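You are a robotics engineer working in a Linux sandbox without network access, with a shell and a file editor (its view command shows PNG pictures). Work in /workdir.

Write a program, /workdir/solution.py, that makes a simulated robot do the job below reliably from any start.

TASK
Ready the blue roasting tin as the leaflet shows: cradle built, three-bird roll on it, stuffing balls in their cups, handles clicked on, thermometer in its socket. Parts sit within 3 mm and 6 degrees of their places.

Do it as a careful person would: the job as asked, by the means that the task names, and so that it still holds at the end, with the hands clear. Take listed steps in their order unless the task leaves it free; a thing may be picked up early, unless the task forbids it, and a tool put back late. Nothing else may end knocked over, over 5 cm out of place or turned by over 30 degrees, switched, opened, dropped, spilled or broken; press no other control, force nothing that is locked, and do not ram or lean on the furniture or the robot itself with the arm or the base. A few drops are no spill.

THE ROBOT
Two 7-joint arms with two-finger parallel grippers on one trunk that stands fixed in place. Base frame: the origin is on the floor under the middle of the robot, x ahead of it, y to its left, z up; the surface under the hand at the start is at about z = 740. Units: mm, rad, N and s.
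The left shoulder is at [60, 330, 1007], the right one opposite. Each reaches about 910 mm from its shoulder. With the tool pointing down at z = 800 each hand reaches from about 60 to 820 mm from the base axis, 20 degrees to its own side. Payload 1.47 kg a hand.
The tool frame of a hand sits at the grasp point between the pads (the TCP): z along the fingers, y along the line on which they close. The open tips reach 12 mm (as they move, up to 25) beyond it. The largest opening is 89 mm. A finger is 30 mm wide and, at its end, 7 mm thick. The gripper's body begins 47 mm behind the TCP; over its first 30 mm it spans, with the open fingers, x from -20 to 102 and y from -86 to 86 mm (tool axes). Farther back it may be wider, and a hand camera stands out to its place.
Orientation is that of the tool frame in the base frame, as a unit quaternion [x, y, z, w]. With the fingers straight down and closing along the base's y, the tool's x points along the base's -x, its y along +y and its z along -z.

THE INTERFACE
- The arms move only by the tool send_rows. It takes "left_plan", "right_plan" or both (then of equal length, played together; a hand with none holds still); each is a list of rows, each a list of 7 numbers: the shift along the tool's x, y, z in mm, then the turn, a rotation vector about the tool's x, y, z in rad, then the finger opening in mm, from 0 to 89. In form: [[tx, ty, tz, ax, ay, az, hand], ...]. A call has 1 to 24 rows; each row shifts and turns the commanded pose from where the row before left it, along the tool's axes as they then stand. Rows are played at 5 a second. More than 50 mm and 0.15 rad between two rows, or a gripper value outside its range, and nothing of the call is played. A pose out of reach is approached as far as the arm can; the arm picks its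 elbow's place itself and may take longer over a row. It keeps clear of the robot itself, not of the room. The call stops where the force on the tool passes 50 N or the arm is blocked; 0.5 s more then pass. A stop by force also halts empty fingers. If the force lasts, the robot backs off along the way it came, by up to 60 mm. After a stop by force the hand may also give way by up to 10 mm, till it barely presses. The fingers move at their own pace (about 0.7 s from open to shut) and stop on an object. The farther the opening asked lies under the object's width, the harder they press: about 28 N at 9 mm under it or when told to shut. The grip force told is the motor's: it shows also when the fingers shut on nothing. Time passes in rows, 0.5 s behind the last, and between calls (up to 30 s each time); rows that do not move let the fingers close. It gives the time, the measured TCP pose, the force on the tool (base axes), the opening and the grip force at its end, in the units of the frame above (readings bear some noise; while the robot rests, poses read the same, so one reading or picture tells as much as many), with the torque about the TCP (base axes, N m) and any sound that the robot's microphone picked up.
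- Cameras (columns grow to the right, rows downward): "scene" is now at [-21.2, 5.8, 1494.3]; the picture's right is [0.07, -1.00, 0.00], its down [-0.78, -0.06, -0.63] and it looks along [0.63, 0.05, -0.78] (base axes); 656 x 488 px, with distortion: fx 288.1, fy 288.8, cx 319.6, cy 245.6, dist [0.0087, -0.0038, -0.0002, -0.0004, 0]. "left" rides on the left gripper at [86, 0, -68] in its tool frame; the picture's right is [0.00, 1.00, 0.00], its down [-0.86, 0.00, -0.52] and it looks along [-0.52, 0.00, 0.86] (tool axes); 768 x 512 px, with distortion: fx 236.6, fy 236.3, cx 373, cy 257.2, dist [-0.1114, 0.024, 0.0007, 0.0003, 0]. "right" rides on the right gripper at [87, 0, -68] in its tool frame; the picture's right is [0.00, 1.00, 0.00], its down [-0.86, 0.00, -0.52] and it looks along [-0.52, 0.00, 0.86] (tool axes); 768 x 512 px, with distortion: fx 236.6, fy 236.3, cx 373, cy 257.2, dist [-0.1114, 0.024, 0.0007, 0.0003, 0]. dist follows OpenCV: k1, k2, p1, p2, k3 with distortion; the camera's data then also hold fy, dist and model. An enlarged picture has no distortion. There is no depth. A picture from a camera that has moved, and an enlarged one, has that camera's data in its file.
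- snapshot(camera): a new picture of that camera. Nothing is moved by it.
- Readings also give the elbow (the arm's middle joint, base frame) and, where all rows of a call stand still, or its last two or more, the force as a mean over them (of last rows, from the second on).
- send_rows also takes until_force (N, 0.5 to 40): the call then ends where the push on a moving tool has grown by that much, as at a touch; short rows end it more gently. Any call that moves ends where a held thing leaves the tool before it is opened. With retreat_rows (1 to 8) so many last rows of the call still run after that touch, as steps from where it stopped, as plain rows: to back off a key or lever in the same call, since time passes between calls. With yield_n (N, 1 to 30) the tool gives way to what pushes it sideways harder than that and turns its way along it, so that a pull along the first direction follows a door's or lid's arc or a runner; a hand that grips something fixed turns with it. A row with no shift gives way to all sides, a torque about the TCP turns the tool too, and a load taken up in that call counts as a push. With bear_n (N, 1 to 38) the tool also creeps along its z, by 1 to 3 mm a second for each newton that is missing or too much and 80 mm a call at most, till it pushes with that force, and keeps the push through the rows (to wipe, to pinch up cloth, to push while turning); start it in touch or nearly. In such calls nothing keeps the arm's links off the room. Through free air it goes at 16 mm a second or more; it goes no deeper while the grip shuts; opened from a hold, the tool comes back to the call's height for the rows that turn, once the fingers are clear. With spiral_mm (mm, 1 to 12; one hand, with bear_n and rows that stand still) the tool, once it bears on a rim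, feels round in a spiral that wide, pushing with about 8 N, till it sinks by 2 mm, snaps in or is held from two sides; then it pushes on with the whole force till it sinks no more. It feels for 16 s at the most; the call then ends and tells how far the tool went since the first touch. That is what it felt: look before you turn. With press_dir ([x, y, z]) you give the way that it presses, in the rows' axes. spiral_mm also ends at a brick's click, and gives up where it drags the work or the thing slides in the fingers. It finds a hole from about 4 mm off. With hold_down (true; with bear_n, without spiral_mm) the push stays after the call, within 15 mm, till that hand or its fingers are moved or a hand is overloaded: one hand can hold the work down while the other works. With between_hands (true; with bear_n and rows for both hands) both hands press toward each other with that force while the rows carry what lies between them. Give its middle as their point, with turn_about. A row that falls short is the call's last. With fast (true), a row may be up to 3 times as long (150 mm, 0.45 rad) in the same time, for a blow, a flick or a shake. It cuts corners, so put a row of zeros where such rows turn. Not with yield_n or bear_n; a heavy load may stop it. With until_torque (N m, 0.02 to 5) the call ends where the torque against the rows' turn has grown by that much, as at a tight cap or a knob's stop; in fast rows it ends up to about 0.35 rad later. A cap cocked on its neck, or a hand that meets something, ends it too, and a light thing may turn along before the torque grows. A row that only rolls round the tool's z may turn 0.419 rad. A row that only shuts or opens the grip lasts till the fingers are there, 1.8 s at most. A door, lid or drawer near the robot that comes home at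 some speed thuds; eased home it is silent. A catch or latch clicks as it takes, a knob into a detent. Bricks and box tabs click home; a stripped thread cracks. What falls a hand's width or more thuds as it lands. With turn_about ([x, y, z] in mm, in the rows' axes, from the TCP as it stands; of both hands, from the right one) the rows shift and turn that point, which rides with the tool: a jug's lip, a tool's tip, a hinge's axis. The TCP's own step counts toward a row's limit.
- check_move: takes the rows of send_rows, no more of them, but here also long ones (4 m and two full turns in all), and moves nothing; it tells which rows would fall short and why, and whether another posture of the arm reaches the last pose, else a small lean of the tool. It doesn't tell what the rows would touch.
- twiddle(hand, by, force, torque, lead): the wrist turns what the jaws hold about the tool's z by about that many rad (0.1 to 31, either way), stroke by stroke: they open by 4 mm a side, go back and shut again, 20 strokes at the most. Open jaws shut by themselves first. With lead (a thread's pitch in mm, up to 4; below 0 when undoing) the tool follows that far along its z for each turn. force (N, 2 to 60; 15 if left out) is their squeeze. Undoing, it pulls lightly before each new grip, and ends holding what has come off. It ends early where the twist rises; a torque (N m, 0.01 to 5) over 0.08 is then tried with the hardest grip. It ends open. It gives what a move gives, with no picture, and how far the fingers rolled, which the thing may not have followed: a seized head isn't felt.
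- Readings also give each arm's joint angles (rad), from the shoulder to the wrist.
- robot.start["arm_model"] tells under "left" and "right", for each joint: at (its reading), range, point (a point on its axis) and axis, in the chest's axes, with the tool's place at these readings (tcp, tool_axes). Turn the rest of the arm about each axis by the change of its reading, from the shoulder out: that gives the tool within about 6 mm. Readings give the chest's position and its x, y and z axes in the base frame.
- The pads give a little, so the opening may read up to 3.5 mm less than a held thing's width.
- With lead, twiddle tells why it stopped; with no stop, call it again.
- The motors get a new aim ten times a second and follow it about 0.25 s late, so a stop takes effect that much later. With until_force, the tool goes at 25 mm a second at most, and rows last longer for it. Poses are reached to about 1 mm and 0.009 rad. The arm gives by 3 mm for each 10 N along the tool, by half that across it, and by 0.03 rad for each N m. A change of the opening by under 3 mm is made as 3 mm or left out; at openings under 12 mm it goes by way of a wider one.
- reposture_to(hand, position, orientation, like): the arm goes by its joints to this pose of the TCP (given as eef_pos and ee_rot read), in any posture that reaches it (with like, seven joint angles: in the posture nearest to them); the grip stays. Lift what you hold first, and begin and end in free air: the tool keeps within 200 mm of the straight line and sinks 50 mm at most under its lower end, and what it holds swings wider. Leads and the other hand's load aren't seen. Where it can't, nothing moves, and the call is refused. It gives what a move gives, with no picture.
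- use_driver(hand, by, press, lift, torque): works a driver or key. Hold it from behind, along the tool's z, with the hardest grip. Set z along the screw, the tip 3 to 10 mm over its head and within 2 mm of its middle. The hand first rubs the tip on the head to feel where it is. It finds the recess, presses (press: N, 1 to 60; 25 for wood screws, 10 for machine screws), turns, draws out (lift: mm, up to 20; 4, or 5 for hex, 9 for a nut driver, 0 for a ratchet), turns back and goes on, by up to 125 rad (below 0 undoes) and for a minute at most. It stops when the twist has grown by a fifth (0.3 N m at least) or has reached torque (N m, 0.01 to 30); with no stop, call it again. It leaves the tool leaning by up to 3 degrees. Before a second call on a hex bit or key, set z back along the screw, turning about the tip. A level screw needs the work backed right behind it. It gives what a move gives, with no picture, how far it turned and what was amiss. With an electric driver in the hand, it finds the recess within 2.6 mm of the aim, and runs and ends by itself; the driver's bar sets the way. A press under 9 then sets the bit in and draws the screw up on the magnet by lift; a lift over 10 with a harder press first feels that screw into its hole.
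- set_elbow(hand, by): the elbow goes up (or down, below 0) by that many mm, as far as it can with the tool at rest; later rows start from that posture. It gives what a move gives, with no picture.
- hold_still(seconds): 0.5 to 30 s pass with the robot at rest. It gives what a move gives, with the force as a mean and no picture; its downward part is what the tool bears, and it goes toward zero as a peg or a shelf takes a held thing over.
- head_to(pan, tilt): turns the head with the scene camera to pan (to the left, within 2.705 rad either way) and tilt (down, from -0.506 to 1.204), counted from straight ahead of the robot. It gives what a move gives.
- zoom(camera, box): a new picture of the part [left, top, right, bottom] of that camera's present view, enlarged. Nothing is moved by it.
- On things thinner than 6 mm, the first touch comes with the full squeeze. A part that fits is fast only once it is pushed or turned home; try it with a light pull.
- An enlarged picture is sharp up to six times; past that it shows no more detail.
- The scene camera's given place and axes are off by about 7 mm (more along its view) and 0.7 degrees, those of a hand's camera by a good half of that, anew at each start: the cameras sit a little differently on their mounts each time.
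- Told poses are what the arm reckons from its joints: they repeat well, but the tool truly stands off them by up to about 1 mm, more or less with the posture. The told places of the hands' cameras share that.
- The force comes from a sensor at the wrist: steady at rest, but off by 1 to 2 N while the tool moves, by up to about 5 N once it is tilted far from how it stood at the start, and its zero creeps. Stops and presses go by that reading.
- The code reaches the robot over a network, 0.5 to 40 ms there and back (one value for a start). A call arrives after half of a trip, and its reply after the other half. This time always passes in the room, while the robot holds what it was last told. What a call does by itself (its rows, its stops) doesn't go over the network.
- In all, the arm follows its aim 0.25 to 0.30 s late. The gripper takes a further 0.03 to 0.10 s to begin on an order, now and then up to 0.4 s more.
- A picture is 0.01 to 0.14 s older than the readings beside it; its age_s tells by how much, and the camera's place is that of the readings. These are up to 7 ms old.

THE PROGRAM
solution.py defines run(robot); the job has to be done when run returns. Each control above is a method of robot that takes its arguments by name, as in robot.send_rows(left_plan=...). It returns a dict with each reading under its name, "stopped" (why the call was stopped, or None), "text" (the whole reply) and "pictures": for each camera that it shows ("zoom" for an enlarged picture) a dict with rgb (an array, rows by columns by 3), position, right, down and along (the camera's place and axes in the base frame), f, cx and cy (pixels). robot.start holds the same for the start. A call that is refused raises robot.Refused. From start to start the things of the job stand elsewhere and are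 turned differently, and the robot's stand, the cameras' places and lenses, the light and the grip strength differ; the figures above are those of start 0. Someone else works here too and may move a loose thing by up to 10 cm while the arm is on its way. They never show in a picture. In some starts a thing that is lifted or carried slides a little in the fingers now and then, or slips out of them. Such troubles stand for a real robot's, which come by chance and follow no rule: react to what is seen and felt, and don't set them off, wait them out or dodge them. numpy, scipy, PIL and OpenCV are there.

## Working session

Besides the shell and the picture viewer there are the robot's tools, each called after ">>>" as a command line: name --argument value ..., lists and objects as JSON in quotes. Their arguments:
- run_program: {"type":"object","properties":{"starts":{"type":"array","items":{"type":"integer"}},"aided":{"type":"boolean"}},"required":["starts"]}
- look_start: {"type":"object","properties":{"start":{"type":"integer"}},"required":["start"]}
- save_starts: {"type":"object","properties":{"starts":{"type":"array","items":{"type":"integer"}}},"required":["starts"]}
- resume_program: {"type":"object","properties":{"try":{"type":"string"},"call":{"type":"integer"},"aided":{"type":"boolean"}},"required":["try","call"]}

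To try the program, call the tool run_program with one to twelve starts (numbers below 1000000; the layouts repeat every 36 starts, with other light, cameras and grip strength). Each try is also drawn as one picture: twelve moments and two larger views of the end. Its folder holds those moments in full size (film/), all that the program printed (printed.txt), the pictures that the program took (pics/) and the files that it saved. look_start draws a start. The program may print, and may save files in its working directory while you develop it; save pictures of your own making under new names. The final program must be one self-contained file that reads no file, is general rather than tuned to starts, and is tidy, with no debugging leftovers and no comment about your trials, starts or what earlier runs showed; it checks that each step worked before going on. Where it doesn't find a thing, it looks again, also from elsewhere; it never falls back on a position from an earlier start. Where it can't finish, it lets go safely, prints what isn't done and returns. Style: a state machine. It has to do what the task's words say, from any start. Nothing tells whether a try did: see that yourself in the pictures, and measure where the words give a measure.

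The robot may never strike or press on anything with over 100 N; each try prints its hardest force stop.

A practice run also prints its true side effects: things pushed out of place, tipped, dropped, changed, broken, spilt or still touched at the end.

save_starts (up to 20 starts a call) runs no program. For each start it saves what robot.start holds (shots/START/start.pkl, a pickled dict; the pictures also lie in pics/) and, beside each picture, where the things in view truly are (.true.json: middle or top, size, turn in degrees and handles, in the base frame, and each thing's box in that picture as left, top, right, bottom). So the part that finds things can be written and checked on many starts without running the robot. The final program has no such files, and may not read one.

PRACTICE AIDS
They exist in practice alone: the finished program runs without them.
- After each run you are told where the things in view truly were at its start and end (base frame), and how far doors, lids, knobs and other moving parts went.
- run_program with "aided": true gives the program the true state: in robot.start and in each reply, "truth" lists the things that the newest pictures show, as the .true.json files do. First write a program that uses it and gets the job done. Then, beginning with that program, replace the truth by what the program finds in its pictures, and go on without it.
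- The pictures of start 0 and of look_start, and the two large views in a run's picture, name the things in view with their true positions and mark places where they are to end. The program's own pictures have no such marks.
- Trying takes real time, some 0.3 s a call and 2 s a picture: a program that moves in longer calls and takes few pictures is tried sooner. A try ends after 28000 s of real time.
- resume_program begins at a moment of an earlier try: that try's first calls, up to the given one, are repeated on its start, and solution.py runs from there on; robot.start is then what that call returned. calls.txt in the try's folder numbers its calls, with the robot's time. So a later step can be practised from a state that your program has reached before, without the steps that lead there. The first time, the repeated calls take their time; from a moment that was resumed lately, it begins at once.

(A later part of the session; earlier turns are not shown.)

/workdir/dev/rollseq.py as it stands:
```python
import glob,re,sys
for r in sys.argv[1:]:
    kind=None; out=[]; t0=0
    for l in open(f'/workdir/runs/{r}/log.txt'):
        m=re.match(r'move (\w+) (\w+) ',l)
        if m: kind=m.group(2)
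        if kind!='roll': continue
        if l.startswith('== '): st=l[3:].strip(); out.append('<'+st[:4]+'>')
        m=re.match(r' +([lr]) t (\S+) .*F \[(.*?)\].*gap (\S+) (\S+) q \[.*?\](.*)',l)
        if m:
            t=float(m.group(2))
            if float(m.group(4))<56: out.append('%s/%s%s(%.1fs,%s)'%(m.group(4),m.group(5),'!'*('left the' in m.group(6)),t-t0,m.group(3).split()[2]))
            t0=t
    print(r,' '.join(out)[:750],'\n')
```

>>> run_program --starts '[180,182,185,188,190,192,194,196,199,204,209,215]'

```text
start 180: the program ran to its end; ended at 1932 s after 918 calls; force stops 0; side effects: none; picture: runs/098_start180/film.png
truly, at the start (base frame, mm): blue roasting tin middle [665.0, 60.0, 758.0], turned -90.0 degrees; cradle frame middle [574.0, 318.0, 791.0], turned -95.0 degrees; cradle frame middle [570.0, 270.0, 791.0], turned -95.0 degrees; cradle rod middle [710.0, 375.0, 759.0], turned -95.0 degrees; cradle rod middle [742.0, 372.0, 759.0], turned -95.0 degrees; cradle rod middle [774.0, 370.0, 759.0], turned -95.0 degrees; cradle rod middle [805.0, 367.0, 759.0], turned -95.0 degrees; cradle rod middle [837.0, 365.0, 759.0], turned -95.0 degrees; three-bird roll middle [734.0, -254.0, 772.0], turned -90.0 degrees; stuffing ball middle [621.0, -170.0, 759.0], turned 67.0 degrees; stuffing ball middle [471.0, -71.0, 755.0], turned -67.0 degrees; stuffing ball middle [434.0, -275.0, 755.0], turned 153.0 degrees; stuffing ball middle [603.0, -287.0, 759.0], turned -13.0 degrees; stuffing ball middle [508.0, -317.0, 755.0], turned 102.0 degrees; stuffing ball middle [846.0, -225.0, 755.0], turned -126.0 degrees; stuffing ball middle [453.0, -191.0, 755.0], turned -87.0 degrees
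truly, at the end (base frame, mm): blue roasting tin middle [665.0, 60.0, 758.0], turned -90.0 degrees; cradle frame middle [665.0, -35.0, 787.0], turned -90.0 degrees; cradle frame middle [665.0, 155.0, 787.0], turned -90.0 degrees; cradle rod middle [643.0, 59.0, 780.0], turned 90.0 degrees; cradle rod middle [665.0, 59.0, 770.0], turned 90.0 degrees; cradle rod middle [687.0, 59.0, 780.0], turned 90.0 degrees; cradle rod middle [624.0, 59.0, 786.0], turned 90.0 degrees; cradle rod middle [706.0, 60.0, 786.0], turned 90.0 degrees; three-bird roll middle [665.0, 60.0, 803.0], turned -90.0 degrees; stuffing ball middle [749.0, -38.0, 759.0], turned 68.0 degrees; stuffing ball middle [752.0, 27.0, 759.0], turned 38.0 degrees; stuffing ball middle [750.0, 93.0, 759.0], turned 152.0 degrees; stuffing ball middle [579.0, 27.0, 759.0], turned -29.0 degrees; stuffing ball middle [579.0, -39.0, 759.0], turned 102.0 degrees; stuffing ball middle [579.0, 159.0, 759.0], turned -145.0 degrees; stuffing ball middle [749.0, 160.0, 759.0], turned -116.0 degrees

start 182: the program ran to its end; ended at 1102 s after 554 calls; force stops 0; side effects: roast roll broken; picture: runs/098_start182/film.png
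truly, at the start (base frame, mm): blue roasting tin middle [565.0, 60.0, 758.0], turned -90.0 degrees; cradle frame middle [505.0, 301.0, 791.0], turned -86.0 degrees; cradle frame middle [509.0, 253.0, 791.0], turned -86.0 degrees; cradle rod middle [611.0, 355.0, 759.0], turned -85.0 degrees; cradle rod middle [643.0, 358.0, 759.0], turned -85.0 degrees; cradle rod middle [675.0, 361.0, 759.0], turned -85.0 degrees; cradle rod middle [707.0, 363.0, 759.0], turned -85.0 degrees; cradle rod middle [739.0, 366.0, 759.0], turned -85.0 degrees; three-bird roll middle [629.0, -240.0, 772.0], turned -90.0 degrees; stuffing ball middle [370.0, 68.0, 755.0], turned -7.0 degrees; stuffing ball middle [732.0, -185.0, 755.0], turned 10.0 degrees; stuffing ball middle [539.0, -215.0, 759.0], turned 94.0 degrees; stuffing ball middle [397.0, -317.0, 755.0], turned 36.0 degrees; stuffing ball middle [496.0, -306.0, 759.0], turned 38.0 degrees; stuffing ball middle [313.0, -100.0, 755.0], turned 112.0 degrees; stuffing ball middle [750.0, -302.0, 755.0], turned 52.0 degrees
truly, at the end (base frame, mm): blue roasting tin middle [565.0, 60.0, 758.0], turned -90.0 degrees; cradle frame middle [565.0, 155.0, 787.0], turned -90.0 degrees; cradle frame middle [565.0, -35.0, 787.0], turned -90.0 degrees; cradle rod middle [565.0, 60.0, 770.0], turned -90.0 degrees; cradle rod middle [586.0, 61.0, 780.0], turned -90.0 degrees; cradle rod middle [544.0, 60.0, 780.0], turned -90.0 degrees; cradle rod middle [607.0, 60.0, 786.0], turned -90.0 degrees; cradle rod middle [524.0, 60.0, 786.0], turned -90.0 degrees; three-bird roll middle [620.0, -175.0, 777.0], turned -90.0 degrees; stuffing ball middle [370.0, 68.0, 755.0], turned -7.0 degrees; stuffing ball middle [732.0, -185.0, 755.0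], turned 10.0 degrees; stuffing ball middle [539.0, -215.0, 759.0], turned 94.0 degrees; stuffing ball middle [397.0, -317.0, 755.0], turned 36.0 degrees; stuffing ball middle [496.0, -306.0, 759.0], turned 38.0 degrees; stuffing ball middle [313.0, -100.0, 755.0], turned 112.0 degrees; stuffing ball middle [750.0, -302.0, 755.0], turned 52.0 degrees
slid rod [ 0.1  0.  -0.5 -0.  -1.6 -0. ]
setback in CARRY the arm was stopped on its way
LOST roll [ 603. -111.  900.] 289
setback in CHOOSE a roll is not in sight
setback in AIM the roll isn't where it was
setback in CHOOSE a roll is not in sight
setback in LIFT the roll has slipped out of the fingers
LOST roll [ 618. -189.  882.] 420
setback in CHOOSE a roll is not in sight
setback in LIFT the roll has slipped out of the fingers
LOST roll [ 621. -174.  876.] 495
setback in CHOOSE a roll is not in sight
setback in GRASP the roll isn't where it was
Stopped because the roll isn't where it was. Not in place: 1 x roll, 8 x ball, 2 x handle, 1 x thermometer

start 185: the program ran to its end; ended at 1338 s after 756 calls; force stops 0; side effects: none; picture: runs/098_start185/film.png
truly, at the start (base frame, mm): blue roasting tin middle [543.0, 64.0, 758.0], turned 90.0 degrees; cradle frame middle [503.0, 317.0, 791.0], turned -102.0 degrees; cradle frame middle [493.0, 270.0, 791.0], turned -102.0 degrees; cradle rod middle [607.0, 359.0, 759.0], turned -92.0 degrees; cradle rod middle [639.0, 358.0, 759.0], turned -92.0 degrees; cradle rod middle [671.0, 357.0, 759.0], turned -92.0 degrees; cradle rod middle [703.0, 356.0, 759.0], turned -92.0 degrees; cradle rod middle [735.0, 354.0, 759.0], turned -92.0 degrees; three-bird roll middle [633.0, -245.0, 772.0], turned -90.0 degrees; stuffing ball middle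 [336.0, -99.0, 755.0], turned -93.0 degrees; stuffing ball middle [342.0, -353.0, 755.0], turned -7.0 degrees; stuffing ball middle [516.0, -218.0, 759.0], turned -60.0 degrees; stuffing ball middle [474.0, -337.0, 759.0], turned 148.0 degrees; stuffing ball middle [383.0, -157.0, 755.0], turned 25.0 degrees; stuffing ball middle [310.0, -196.0, 755.0], turned 88.0 degrees; stuffing ball middle [773.0, -190.0, 755.0], turned 161.0 degrees
truly, at the end (base frame, mm): blue roasting tin middle [543.0, 64.0, 758.0], turned 90.0 degrees; cradle frame middle [544.0, 159.0, 787.0], turned -90.0 degrees; cradle frame middle [542.0, -31.0, 787.0], turned -91.0 degrees; cradle rod middle [543.0, 66.0, 770.0], turned 89.0 degrees; cradle rod middle [565.0, 64.0, 780.0], turned 89.0 degrees; cradle rod middle [521.0, 65.0, 780.0], turned 89.0 degrees; cradle rod middle [585.0, 64.0, 786.0], turned 89.0 degrees; cradle rod middle [501.0, 64.0, 786.0], turned 89.0 degrees; three-bird roll middle [543.0, 63.0, 803.0], turned -91.0 degrees; stuffing ball middle [629.0, 161.0, 759.0], turned -35.0 degrees; stuffing ball middle [457.0, 32.0, 759.0], turned 1.0 degrees; stuffing ball middle [628.0, 30.0, 759.0], turned -74.0 degrees; stuffing ball middle [457.0, 98.0, 759.0], turned 154.0 degrees; stuffing ball middle [629.0, 96.0, 759.0], turned -5.0 degrees; stuffing ball middle [457.0, 163.0, 759.0], turned 162.0 degrees; stuffing ball middle [456.0, -35.0, 759.0], turned 144.0 degrees
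slid rod [ 2.1  0.   1.6 -0.  -1.3  0. ]
setback in DRAG the fingers met something on their way down

start 188: the program ran to its end; ended at 1214 s after 709 calls; force stops 0; side effects: none; picture: runs/098_start188/film.png
truly, at the start (base frame, mm): blue roasting tin middle [615.0, 60.0, 758.0], turned -90.0 degrees; cradle frame middle [530.0, 301.0, 791.0], turned -86.0 degrees; cradle frame middle [534.0, 253.0, 791.0], turned -86.0 degrees; cradle rod middle [647.0, 387.0, 759.0], turned -79.0 degrees; cradle rod middle [678.0, 393.0, 759.0], turned -79.0 degrees; cradle rod middle [709.0, 399.0, 759.0], turned -79.0 degrees; cradle rod middle [741.0, 405.0, 759.0], turned -79.0 degrees; cradle rod middle [772.0, 411.0, 759.0], turned -79.0 degrees; three-bird roll middle [679.0, -240.0, 772.0], turned -90.0 degrees; stuffing ball middle [472.0, -202.0, 755.0], turned 134.0 degrees; stuffing ball middle [819.0, -177.0, 755.0], turned -91.0 degrees; stuffing ball middle [605.0, -318.0, 759.0], turned -26.0 degrees; stuffing ball middle [785.0, -128.0, 755.0], turned -171.0 degrees; stuffing ball middle [472.0, -142.0, 755.0], turned 50.0 degrees; stuffing ball middle [610.0, -184.0, 759.0], turned 137.0 degrees; stuffing ball middle [359.0, -145.0, 755.0], turned 31.0 degrees
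truly, at the end (base frame, mm): blue roasting tin middle [615.0, 60.0, 758.0], turned -90.0 degrees; cradle frame middle [616.0, -36.0, 787.0], turned -90.0 degrees; cradle frame middle [615.0, 155.0, 787.0], turned -90.0 degrees; cradle rod middle [574.0, 59.0, 786.0], turned -90.0 degrees; cradle rod middle [658.0, 60.0, 786.0], turned -90.0 degrees; cradle rod middle [637.0, 60.0, 780.0], turned -90.0 degrees; cradle rod middle [616.0, 60.0, 770.0], turned -90.0 degrees; cradle rod middle [594.0, 60.0, 780.0], turned -90.0 degrees; three-bird roll middle [615.0, 58.0, 803.0], turned -90.0 degrees; stuffing ball middle [700.0, 158.0, 759.0], turned -179.0 degrees; stuffing ball middle [530.0, 160.0, 759.0], turned -106.0 degrees; stuffing ball middle [701.0, -39.0, 759.0], turned -26.0 degrees; stuffing ball middle [530.0, 93.0, 759.0], turned 144.0 degrees; stuffing ball middle [700.0, 92.0, 759.0], turned 96.0 degrees; stuffing ball middle [701.0, 26.0, 759.0], turned 122.0 degrees; stuffing ball middle [530.0, 26.0, 759.0], turned 1.0 degrees
slid rod [ 0.6 -0.  -0.5 -0.  -1.7  0. ]
setback in LIFT the rod didn't come up
LOST rod [711. 400. 867.] 178

start 190: the program ran to its end; ended at 1165 s after 672 calls; force stops 0; side effects: none; picture: runs/098_start190/film.png
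truly, at the start (base frame, mm): blue roasting tin middle [522.0, 85.0, 758.0], turned -169.0 degrees; cradle frame middle [432.0, 334.0, 791.0], turned -74.0 degrees; cradle frame middle [445.0, 288.0, 791.0], turned -74.0 degrees; cradle rod middle [610.0, 412.0, 759.0], turned -96.0 degrees; cradle rod middle [642.0, 409.0, 759.0], turned -96.0 degrees; cradle rod middle [674.0, 406.0, 759.0], turned -96.0 degrees; cradle rod middle [705.0, 403.0, 759.0], turned -96.0 degrees; cradle rod middle [737.0, 399.0, 759.0], turned -96.0 degrees; three-bird roll middle [629.0, -190.0, 772.0], turned -90.0 degrees; stuffing ball middle [717.0, -99.0, 755.0], turned -134.0 degrees; stuffing ball middle [410.0, -96.0, 755.0], turned -72.0 degrees; stuffing ball middle [361.0, -186.0, 755.0], turned 60.0 degrees; stuffing ball middle [366.0, -275.0, 755.0], turned -18.0 degrees; stuffing ball middle [549.0, -142.0, 759.0], turned 121.0 degrees; stuffing ball middle [718.0, -187.0, 755.0], turned 77.0 degrees; stuffing ball middle [815.0, -113.0, 755.0], turned -34.0 degrees
truly, at the end (base frame, mm): blue roasting tin middle [522.0, 85.0, 758.0], turned -169.0 degrees; cradle frame middle [616.0, 103.0, 787.0], turned -169.0 degrees; cradle frame middle [429.0, 68.0, 787.0], turned -170.0 degrees; cradle rod middle [522.0, 85.0, 770.0], turned -169.0 degrees; cradle rod middle [526.0, 64.0, 780.0], turned -170.0 degrees; cradle rod middle [517.0, 107.0, 780.0], turned -170.0 degrees; cradle rod middle [530.0, 44.0, 786.0], turned -170.0 degrees; cradle rod middle [514.0, 126.0, 786.0], turned -169.0 degrees; three-bird roll middle [523.0, 86.0, 803.0], turned -170.0 degrees; stuffing ball middle [440.0, -18.0, 759.0], turned -79.0 degrees; stuffing ball middle [506.0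, -5.0, 759.0], turned -107.0 degrees; stuffing ball middle [538.0, 175.0, 759.0], turned 40.0 degrees; stuffing ball middle [473.0, 164.0, 759.0], turned 66.0 degrees; stuffing ball middle [603.0, 188.0, 759.0], turned 90.0 degrees; stuffing ball middle [635.0, 19.0, 759.0], turned 162.0 degrees; stuffing ball middle [408.0, 151.0, 759.0], turned 140.0 degrees
slid thermometer [ 4.   0.   3.3  0.  -0.8  0. ]

start 192: the program ran to its end; ended at 1350 s after 775 calls; force stops 0; side effects: none; picture: runs/098_start192/film.png
truly, at the start (base frame, mm): blue roasting tin middle [565.0, 60.0, 758.0], turned -90.0 degrees; cradle frame middle [499.0, 305.0, 791.0], turned -76.0 degrees; cradle frame middle [510.0, 259.0, 791.0], turned -76.0 degrees; cradle rod middle [608.0, 389.0, 759.0], turned -98.0 degrees; cradle rod middle [640.0, 385.0, 759.0], turned -98.0 degrees; cradle rod middle [672.0, 380.0, 759.0], turned -98.0 degrees; cradle rod middle [703.0, 376.0, 759.0], turned -98.0 degrees; cradle rod middle [735.0, 371.0, 759.0], turned -98.0 degrees; three-bird roll middle [629.0, -240.0, 772.0], turned -90.0 degrees; stuffing ball middle [736.0, -144.0, 755.0], turned 82.0 degrees; stuffing ball middle [732.0, -214.0, 755.0], turned 58.0 degrees; stuffing ball middle [482.0, -314.0, 759.0], turned 108.0 degrees; stuffing ball middle [338.0, -50.0, 755.0], turned 91.0 degrees; stuffing ball middle [380.0, -370.0, 755.0], turned 115.0 degrees; stuffing ball middle [343.0, -142.0, 755.0], turned 49.0 degrees; stuffing ball middle [470.0, -219.0, 760.0], turned -32.0 degrees
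truly, at the end (base frame, mm): blue roasting tin middle [565.0, 60.0, 758.0], turned -90.0 degrees; cradle frame middle [565.0, 155.0, 787.0], turned -90.0 degrees; cradle frame middle [565.0, -35.0, 787.0], turned -90.0 degrees; cradle rod middle [523.0, 60.0, 786.0], turned 90.0 degrees; cradle rod middle [607.0, 60.0, 786.0], turned 90.0 degrees; cradle rod middle [565.0, 61.0, 770.0], turned 90.0 degrees; cradle rod middle [587.0, 61.0, 780.0], turned 90.0 degrees; cradle rod middle [543.0, 60.0, 780.0], turned 90.0 degrees; three-bird roll middle [565.0, 59.0, 803.0], turned -90.0 degrees; stuffing ball middle [649.0, 93.0, 759.0], turned 98.0 degrees; stuffing ball middle [651.0, 28.0, 759.0], turned 43.0 degrees; stuffing ball middle [479.0, 27.0, 759.0], turned 108.0 degrees; stuffing ball middle [650.0, 159.0, 759.0], turned 151.0 degrees; stuffing ball middle [479.0, 159.0, 759.0], turned 114.0 degrees; stuffing ball middle [480.0, 94.0, 759.0], turned 20.0 degrees; stuffing ball middle [650.0, -38.0, 759.0], turned -47.0 degrees
slid rod [ 1.6  0.   0.5  0.  -2.3  0. ]
slid rod [ 1.3  0.   0.8  0.  -1.8 -0. ]
setback in CHECK the ball doesn't sit right
setback in GRASP the handle isn't where it was

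start 194: the program ran to its end; ended at 1262 s after 712 calls; force stops 0; side effects: none; picture: runs/098_start194/film.png
truly, at the start (base frame, mm): blue roasting tin middle [615.0, 60.0, 758.0], turned -90.0 degrees; cradle frame middle [558.0, 309.0, 791.0], turned -89.0 degrees; cradle frame middle [559.0, 261.0, 791.0], turned -89.0 degrees; cradle rod middle [659.0, 336.0, 759.0], turned -89.0 degrees; cradle rod middle [691.0, 337.0, 759.0], turned -89.0 degrees; cradle rod middle [723.0, 337.0, 759.0], turned -89.0 degrees; cradle rod middle [755.0, 338.0, 759.0], turned -89.0 degrees; cradle rod middle [787.0, 338.0, 759.0], turned -89.0 degrees; three-bird roll middle [679.0, -240.0, 772.0], turned -90.0 degrees; stuffing ball middle [535.0, -143.0, 759.0], turned -129.0 degrees; stuffing ball middle [354.0, -267.0, 755.0], turned -70.0 degrees; stuffing ball middle [350.0, -40.0, 755.0], turned -55.0 degrees; stuffing ball middle [411.0, -117.0, 755.0], turned 7.0 degrees; stuffing ball middle [414.0, 102.0, 755.0], turned 24.0 degrees; stuffing ball middle [435.0, -254.0, 755.0], turned -151.0 degrees; stuffing ball middle [615.0, -326.0, 759.0], turned 88.0 degrees
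truly, at the end (base frame, mm): blue roasting tin middle [615.0, 60.0, 758.0], turned -90.0 degrees; cradle frame middle [615.0, -35.0, 787.0], turned -90.0 degrees; cradle frame middle [616.0, 155.0, 787.0], turned -90.0 degrees; cradle rod middle [615.0, 60.0, 770.0], turned 90.0 degrees; cradle rod middle [637.0, 60.0, 780.0], turned 90.0 degrees; cradle rod middle [593.0, 58.0, 780.0], turned -90.0 degrees; cradle rod middle [657.0, 60.0, 786.0], turned 90.0 degrees; cradle rod middle [573.0, 60.0, 786.0], turned 90.0 degrees; three-bird roll middle [615.0, 60.0, 803.0], turned -90.0 degrees; stuffing ball middle [529.0, 93.0, 759.0], turned 142.0 degrees; stuffing ball middle [530.0, -39.0, 759.0], turned -84.0 degrees; stuffing ball middle [701.0, 158.0, 759.0], turned -9.0 degrees; stuffing ball middle [701.0, -39.0, 759.0], turned -23.0 degrees; stuffing ball middle [701.0, 92.0, 759.0], turned 54.0 degrees; stuffing ball middle [529.0, 26.0, 759.0], turned -166.0 degrees; stuffing ball middle [699.0, 27.0, 759.0], turned 179.0 degrees
slid rod [ 0.8 -0.  -1.7  0.  -0.7  0. ]
setback in GRASP the fingers met something on their way down
setback in GRASP the fingers met something on their way down
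setback in GRASP the fingers met something on their way down
setback in AIM the thermometer isn't where it was

start 196: the program ran to its end; ended at 1183 s after 685 calls; force stops 0; side effects: none; picture: runs/098_start196/film.png
truly, at the start (base frame, mm): blue roasting tin middle [582.0, 213.0, 758.0], turned -2.0 degrees; cradle frame middle [522.0, 419.0, 791.0], turned -91.0 degrees; cradle frame middle [522.0, 371.0, 791.0], turned -91.0 degrees; cradle rod middle [655.0, 477.0, 759.0], turned -88.0 degrees; cradle rod middle [687.0, 478.0, 759.0], turned -88.0 degrees; cradle rod middle [719.0, 480.0, 759.0], turned -88.0 degrees; cradle rod middle [751.0, 481.0, 759.0], turned -88.0 degrees; cradle rod middle [783.0, 482.0, 759.0], turned -88.0 degrees; three-bird roll middle [679.0, -140.0, 772.0], turned -90.0 degrees; stuffing ball middle [767.0, -8.0, 755.0], turned -134.0 degrees; stuffing ball middle [582.0, -109.0, 759.0], turned -105.0 degrees; stuffing ball middle [537.0, -212.0, 759.0], turned -51.0 degrees; stuffing ball middle [593.0, -58.0, 759.0], turned -6.0 degrees; stuffing ball middle [791.0, -94.0, 755.0], turned 125.0 degrees; stuffing ball middle [362.0, -130.0, 755.0], turned -167.0 degrees; stuffing ball middle [409.0, 42.0, 755.0], turned -132.0 degrees
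truly, at the end (base frame, mm): blue roasting tin middle [582.0, 213.0, 758.0], turned -1.0 degrees; cradle frame middle [487.0, 216.0, 787.0], turned 178.0 degrees; cradle frame middle [677.0, 211.0, 787.0], turned 179.0 degrees; cradle rod middle [582.0, 213.0, 770.0], turned 178.0 degrees; cradle rod middle [582.0, 236.0, 780.0], turned 179.0 degrees; cradle rod middle [581.0, 192.0, 780.0], turned 179.0 degrees; cradle rod middle [581.0, 172.0, 786.0], turned 178.0 degrees; cradle rod middle [583.0, 256.0, 786.0], turned 179.0 degrees; three-bird roll middle [581.0, 214.0, 803.0], turned -1.0 degrees; stuffing ball middle [485.0, 302.0, 759.0], turned 172.0 degrees; stuffing ball middle [683.0, 297.0, 759.0], turned -151.0 degrees; stuffing ball middle [551.0, 300.0, 759.0], turned 53.0 degrees; stuffing ball middle [678.0, 125.0, 759.0], turned -21.0 degrees; stuffing ball middle [480.0, 130.0, 759.0], turned -171.0 degrees; stuffing ball middle [617.0, 298.0, 759.0], turned -19.0 degrees; stuffing ball middle [613.0, 126.0, 759.0], turned -179.0 degrees

start 199: the program ran to its end; ended at 1277 s after 733 calls; force stops 0; side effects: none; picture: runs/098_start199/film.png
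truly, at the start (base frame, mm): blue roasting tin middle [665.0, 160.0, 758.0], turned -90.0 degrees; cradle frame middle [605.0, 408.0, 791.0], turned -89.0 degrees; cradle frame middle [606.0, 360.0, 791.0], turned -89.0 degrees; cradle rod middle [704.0, 435.0, 759.0], turned -85.0 degrees; cradle rod middle [736.0, 437.0, 759.0], turned -85.0 degrees; cradle rod middle [768.0, 440.0, 759.0], turned -85.0 degrees; cradle rod middle [800.0, 443.0, 759.0], turned -85.0 degrees; cradle rod middle [832.0, 446.0, 759.0], turned -85.0 degrees; three-bird roll middle [729.0, -140.0, 772.0], turned -90.0 degrees; stuffing ball middle [519.0, -123.0, 755.0], turned 122.0 degrees; stuffing ball middle [611.0, -54.0, 759.0], turned 73.0 degrees; stuffing ball middle [487.0, -329.0, 755.0], turned 21.0 degrees; stuffing ball middle [652.0, -193.0, 759.0], turned -85.0 degrees; stuffing ball middle [832.0, 152.0, 755.0], turned -151.0 degrees; stuffing ball middle [480.0, 106.0, 755.0], turned -134.0 degrees; stuffing ball middle [859.0, -107.0, 755.0], turned -22.0 degrees
truly, at the end (base frame, mm): blue roasting tin middle [665.0, 160.0, 758.0], turned -90.0 degrees; cradle frame middle [665.0, 255.0, 787.0], turned -90.0 degrees; cradle frame middle [665.0, 65.0, 787.0], turned -90.0 degrees; cradle rod middle [665.0, 160.0, 770.0], turned 90.0 degrees; cradle rod middle [686.0, 162.0, 780.0], turned 90.0 degrees; cradle rod middle [643.0, 160.0, 780.0], turned 90.0 degrees; cradle rod middle [707.0, 161.0, 786.0], turned 90.0 degrees; cradle rod middle [622.0, 160.0, 786.0], turned 90.0 degrees; three-bird roll middle [665.0, 160.0, 803.0], turned -90.0 degrees; stuffing ball middle [750.0, 259.0, 759.0], turned 120.0 degrees; stuffing ball middle [750.0, 62.0,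 759.0], turned 146.0 degrees; stuffing ball middle [580.0, 127.0, 759.0], turned 21.0 degrees; stuffing ball middle [579.0, 62.0, 759.0], turned -100.0 degrees; stuffing ball middle [579.0, 261.0, 759.0], turned 136.0 degrees; stuffing ball middle [749.0, 128.0, 759.0], turned -105.0 degrees; stuffing ball middle [579.0, 195.0, 759.0], turned -36.0 degrees
slid rod [ 2.4  0.  -0.2  0.  -2.2  0. ]
setback in CHECK the rod doesn't sit right
slid rod [ 1.8 -0.  -0.9 -0.  -1.7  0. ]

start 204: the program ran to its end; ended at 1948 s after 967 calls; force stops 0; side effects: none; picture: runs/098_start204/film.png
truly, at the start (base frame, mm): blue roasting tin middle [615.0, 160.0, 758.0], turned -90.0 degrees; cradle frame middle [483.0, 399.0, 791.0], turned -90.0 degrees; cradle frame middle [483.0, 351.0, 791.0], turned -90.0 degrees; cradle rod middle [667.0, 442.0, 759.0], turned -95.0 degrees; cradle rod middle [699.0, 439.0, 759.0], turned -95.0 degrees; cradle rod middle [731.0, 436.0, 759.0], turned -95.0 degrees; cradle rod middle [763.0, 433.0, 759.0], turned -95.0 degrees; cradle rod middle [795.0, 430.0, 759.0], turned -95.0 degrees; three-bird roll middle [679.0, -140.0, 772.0], turned -90.0 degrees; stuffing ball middle [440.0, 202.0, 755.0], turned -44.0 degrees; stuffing ball middle [397.0, -21.0, 755.0], turned -48.0 degrees; stuffing ball middle [454.0, 130.0, 755.0], turned -29.0 degrees; stuffing ball middle [375.0, -238.0, 755.0], turned -50.0 degrees; stuffing ball middle [605.0, -58.0, 759.0], turned -82.0 degrees; stuffing ball middle [791.0, -35.0, 755.0], turned 37.0 degrees; stuffing ball middle [768.0, -156.0, 755.0], turned -69.0 degrees
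truly, at the end (base frame, mm): blue roasting tin middle [615.0, 160.0, 758.0], turned -90.0 degrees; cradle frame middle [616.0, 256.0, 787.0], turned -90.0 degrees; cradle frame middle [616.0, 65.0, 787.0], turned -90.0 degrees; cradle rod middle [616.0, 160.0, 770.0], turned 90.0 degrees; cradle rod middle [638.0, 161.0, 780.0], turned 90.0 degrees; cradle rod middle [594.0, 161.0, 780.0], turned 90.0 degrees; cradle rod middle [658.0, 160.0, 786.0], turned 90.0 degrees; cradle rod middle [574.0, 162.0, 786.0], turned 90.0 degrees; three-bird roll middle [616.0, 161.0, 803.0], turned -90.0 degrees; stuffing ball middle [701.0, 194.0, 759.0], turned -30.0 degrees; stuffing ball middle [700.0, 260.0, 759.0], turned 0.0 degrees; stuffing ball middle [701.0, 62.0, 759.0], turned 1.0 degrees; stuffing ball middle [529.0, 128.0, 759.0], turned 10.0 degrees; stuffing ball middle [701.0, 128.0, 759.0], turned -6.0 degrees; stuffing ball middle [530.0, 257.0, 759.0], turned 23.0 degrees; stuffing ball middle [528.0, 194.0, 759.0], turned -71.0 degrees
slid rod [ 3.5  0.  -0.1  0.  -3.2  0. ]
setback in CHECK the rod doesn't sit right
slid rod [ 3.1  0.   0.8  0.  -2.5  0. ]
slid roll [-0.2  0.   9.4  0.   0.3 -0. ]
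setback in CHECK the thermometer doesn't sit right
setback in CHOOSE a thermometer is not in sight
setback in CHOOSE the thermometer can't be brought to its place
setback in CHOOSE the thermometer can't be brought to its place
setback in CHOOSE the thermometer can't be brought to its place
setback in CHOOSE the thermometer can't be brought to its place
setback in CHOOSE the thermometer can't be brought to its place
setback in CHOOSE the thermometer can't be brought to its place
setback in CHOOSE the thermometer can't be brought to its place
Stopped because the thermometer can't be brought to its place. Not in place: 1 x thermometer

start 209: the program ran to its end; ended at 1220 s after 728 calls; force stops 0; side effects: none; picture: runs/098_start209/film.png
truly, at the start (base frame, mm): blue roasting tin middle [615.0, 60.0, 758.0], turned -90.0 degrees; cradle frame middle [432.0, 288.0, 791.0], turned -94.0 degrees; cradle frame middle [429.0, 240.0, 791.0], turned -94.0 degrees; cradle rod middle [668.0, 356.0, 759.0], turned -87.0 degrees; cradle rod middle [700.0, 358.0, 759.0], turned -87.0 degrees; cradle rod middle [732.0, 360.0, 759.0], turned -87.0 degrees; cradle rod middle [764.0, 362.0, 759.0], turned -87.0 degrees; cradle rod middle [796.0, 364.0, 759.0], turned -87.0 degrees; three-bird roll middle [679.0, -240.0, 772.0], turned -90.0 degrees; stuffing ball middle [808.0, -191.0, 755.0], turned -25.0 degrees; stuffing ball middle [545.0, -140.0, 759.0], turned 109.0 degrees; stuffing ball middle [591.0, -222.0, 759.0], turned 131.0 degrees; stuffing ball middle [413.0, -312.0, 755.0], turned 35.0 degrees; stuffing ball middle [422.0, -157.0, 755.0], turned -174.0 degrees; stuffing ball middle [574.0, -316.0, 759.0], turned 165.0 degrees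; stuffing ball middle [414.0, 2.0, 755.0], turned -11.0 degrees
truly, at the end (base frame, mm): blue roasting tin middle [615.0, 60.0, 758.0], turned -90.0 degrees; cradle frame middle [614.0, -35.0, 787.0], turned -90.0 degrees; cradle frame middle [614.0, 155.0, 787.0], turned -90.0 degrees; cradle rod middle [615.0, 60.0, 770.0], turned -90.0 degrees; cradle rod middle [636.0, 60.0, 780.0], turned -90.0 degrees; cradle rod middle [592.0, 60.0, 780.0], turned -90.0 degrees; cradle rod middle [657.0, 60.0, 786.0], turned -90.0 degrees; cradle rod middle [572.0, 61.0, 786.0], turned -90.0 degrees; three-bird roll middle [614.0, 61.0, 803.0], turned -90.0 degrees; stuffing ball middle [530.0, 159.0, 759.0], turned -39.0 degrees; stuffing ball middle [701.0, 159.0, 759.0], turned 149.0 degrees; stuffing ball middle [700.0, 27.0, 759.0], turned 115.0 degrees; stuffing ball middle [530.0, 93.0, 759.0], turned 36.0 degrees; stuffing ball middle [529.0, -40.0, 759.0], turned 155.0 degrees; stuffing ball middle [700.0, -39.0, 759.0], turned 166.0 degrees; stuffing ball middle [701.0, 93.0, 759.0], turned 34.0 degrees
slid frame [-1.1  0.  -2.5  0.  -1.5 -0. ]
setback in LIFT the handle didn't come up
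LOST handle [459. 402. 854.] 559
slid handle [-0.2  0.   4.5 -0.  -1.1  0. ]
setback in GRASP the fingers met something on their way down
slid thermometer [-1.8 -0.   0.5 -0.   5.5 -0. ]

start 215: the program ran to its end; ended at 1309 s after 742 calls; force stops 0; side effects: none; picture: runs/098_start215/film.png
truly, at the start (base frame, mm): blue roasting tin middle [543.0, 227.0, 758.0], turned -175.0 degrees; cradle frame middle [524.0, 447.0, 791.0], turned -89.0 degrees; cradle frame middle [525.0, 399.0, 791.0], turned -89.0 degrees; cradle rod middle [662.0, 523.0, 759.0], turned -99.0 degrees; cradle rod middle [694.0, 518.0, 759.0], turned -99.0 degrees; cradle rod middle [725.0, 513.0, 759.0], turned -99.0 degrees; cradle rod middle [757.0, 508.0, 759.0], turned -99.0 degrees; cradle rod middle [788.0, 504.0, 759.0], turned -99.0 degrees; three-bird roll middle [694.0, -85.0, 772.0], turned -87.0 degrees; stuffing ball middle [558.0, -70.0, 759.0], turned -156.0 degrees; stuffing ball middle [368.0, 31.0, 755.0], turned -89.0 degrees; stuffing ball middle [882.0, -37.0, 755.0], turned -38.0 degrees; stuffing ball middle [540.0, -140.0, 759.0], turned -171.0 degrees; stuffing ball middle [764.0, 224.0, 755.0], turned -93.0 degrees; stuffing ball middle [401.0, -186.0, 755.0], turned -66.0 degrees; stuffing ball middle [859.0, -96.0, 755.0], turned -29.0 degrees
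truly, at the end (base frame, mm): blue roasting tin middle [543.0, 227.0, 758.0], turned -175.0 degrees; cradle frame middle [449.0, 219.0, 787.0], turned -175.0 degrees; cradle frame middle [638.0, 236.0, 787.0], turned -175.0 degrees; cradle rod middle [542.0, 226.0, 770.0], turned -175.0 degrees; cradle rod middle [545.0, 205.0, 780.0], turned -175.0 degrees; cradle rod middle [541.0, 249.0, 780.0], turned -175.0 degrees; cradle rod middle [546.0, 185.0, 786.0], turned -175.0 degrees; cradle rod middle [538.0, 269.0, 786.0], turned -175.0 degrees; three-bird roll middle [544.0, 227.0, 803.0], turned 5.0 degrees; stuffing ball middle [649.0, 152.0, 759.0], turned 133.0 degrees; stuffing ball middle [583.0, 145.0, 759.0], turned -128.0 degrees; stuffing ball middle [437.0, 302.0, 759.0], turned -167.0 degrees; stuffing ball middle [501.0, 310.0, 759.0], turned 112.0 degrees; stuffing ball middle [567.0, 316.0, 759.0], turned -148.0 degrees; stuffing ball middle [518.0, 139.0, 759.0], turned -89.0 degrees; stuffing ball middle [452.0, 133.0, 759.0], turned 54.0 degrees
slid roll [-0.7  0.   3.9  0.  -3.6  0. ]
setback in CARRY the arm was stopped on its way
LOST handle [562. 421. 913.] 601
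```

```bash
cd /workdir && wc -l src/*.py && cat dev/lf.sh && python3 dev/rollseq.py 098_start182 2>&1 | tail -40
```

```text
    82 src/10_geom.py
    47 src/15_dev.py
   128 src/20_shape.py
   128 src/25_parts.py
   193 src/27_kinds.py
   210 src/30_picture.py
   205 src/35_find.py
   162 src/40_arm.py
   191 src/50_hand.py
   267 src/60_world.py
   325 src/70_plan.py
   612 src/80_job.py
  2550 total
#!/bin/bash
# lf.sh RUN PATTERN before after [nth]
f=runs/$1/log.txt
n=$(grep -n "$2" $f | sed -n "${5:-1}p" | cut -d: -f1)
sed -n "$((n-$3)),$((n+$4))p" $f | grep -v "zoom\|^play\|in view\|checkpoint" | sed 's/ q \[[^]]*\]//; s/ e \[[^]]*\]//; s/ M \[[^]]*\]//' | cut -c1-210
098_start182 <AIM> 16.0/0.0(466.7s,-0.2) 16.0/0.0(2.4s,-0.3) <GRAS> 47.2/6.4(0.9s,2.5) 46.8/5.9(1.3s,2.9) <LIFT> 46.5/4.9(1.8s,-4.) <CARR> 44.5/0.2!(3.6s,-0.2) <RECO> 44.5/0.0(0.8s,0.1) <INSP> 44.5/0.0(2.8s,0.2) 44.5/0.0(2.0s,0.2) <CHOO> <SEAR> <CHOO> <CONF> <CHOO> <SEAR> <CHOO> <CONF> <CHOO> <CONF> <CHOO> <RECO> <SURV> <CHOO> <AIM> <RECO> <CHOO> <SEAR> <CHOO> <CONF> <CHOO> <RECO> <SURV> <CHOO> <AIM> <GRAS> 46.0/3.3(1.1s,1.9) 46.5/3.3(0.8s,2.1) 48.0/15.7(1.4s,4.2) 45.5/4.1!(0.5s,1.9) 44.8/2.7(0.7s,0.9) 44.8/2.7(0.8s,0.7) 48.5/1.6(0.7s,0.7) 43.5/2.4(0.9s,0.6) 44.0/3.4(0.7s,0.6) 46.8/2.5(1.3s,1.3) 43.5/9.9!(1.4s,0.8) 44.0/5.3!(1.2s,1.6) 43.2/4.5!(1.1s,0.6) 42.5/3.1(0.8s,0.8) 42.5/2.8(0.7s,1.) 45.5/0.1(1.2s,0.7) 43.2/8.1!(1.7s,0.7) 41.2/3.2(0.7s,1.1) 41.2/ 
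```

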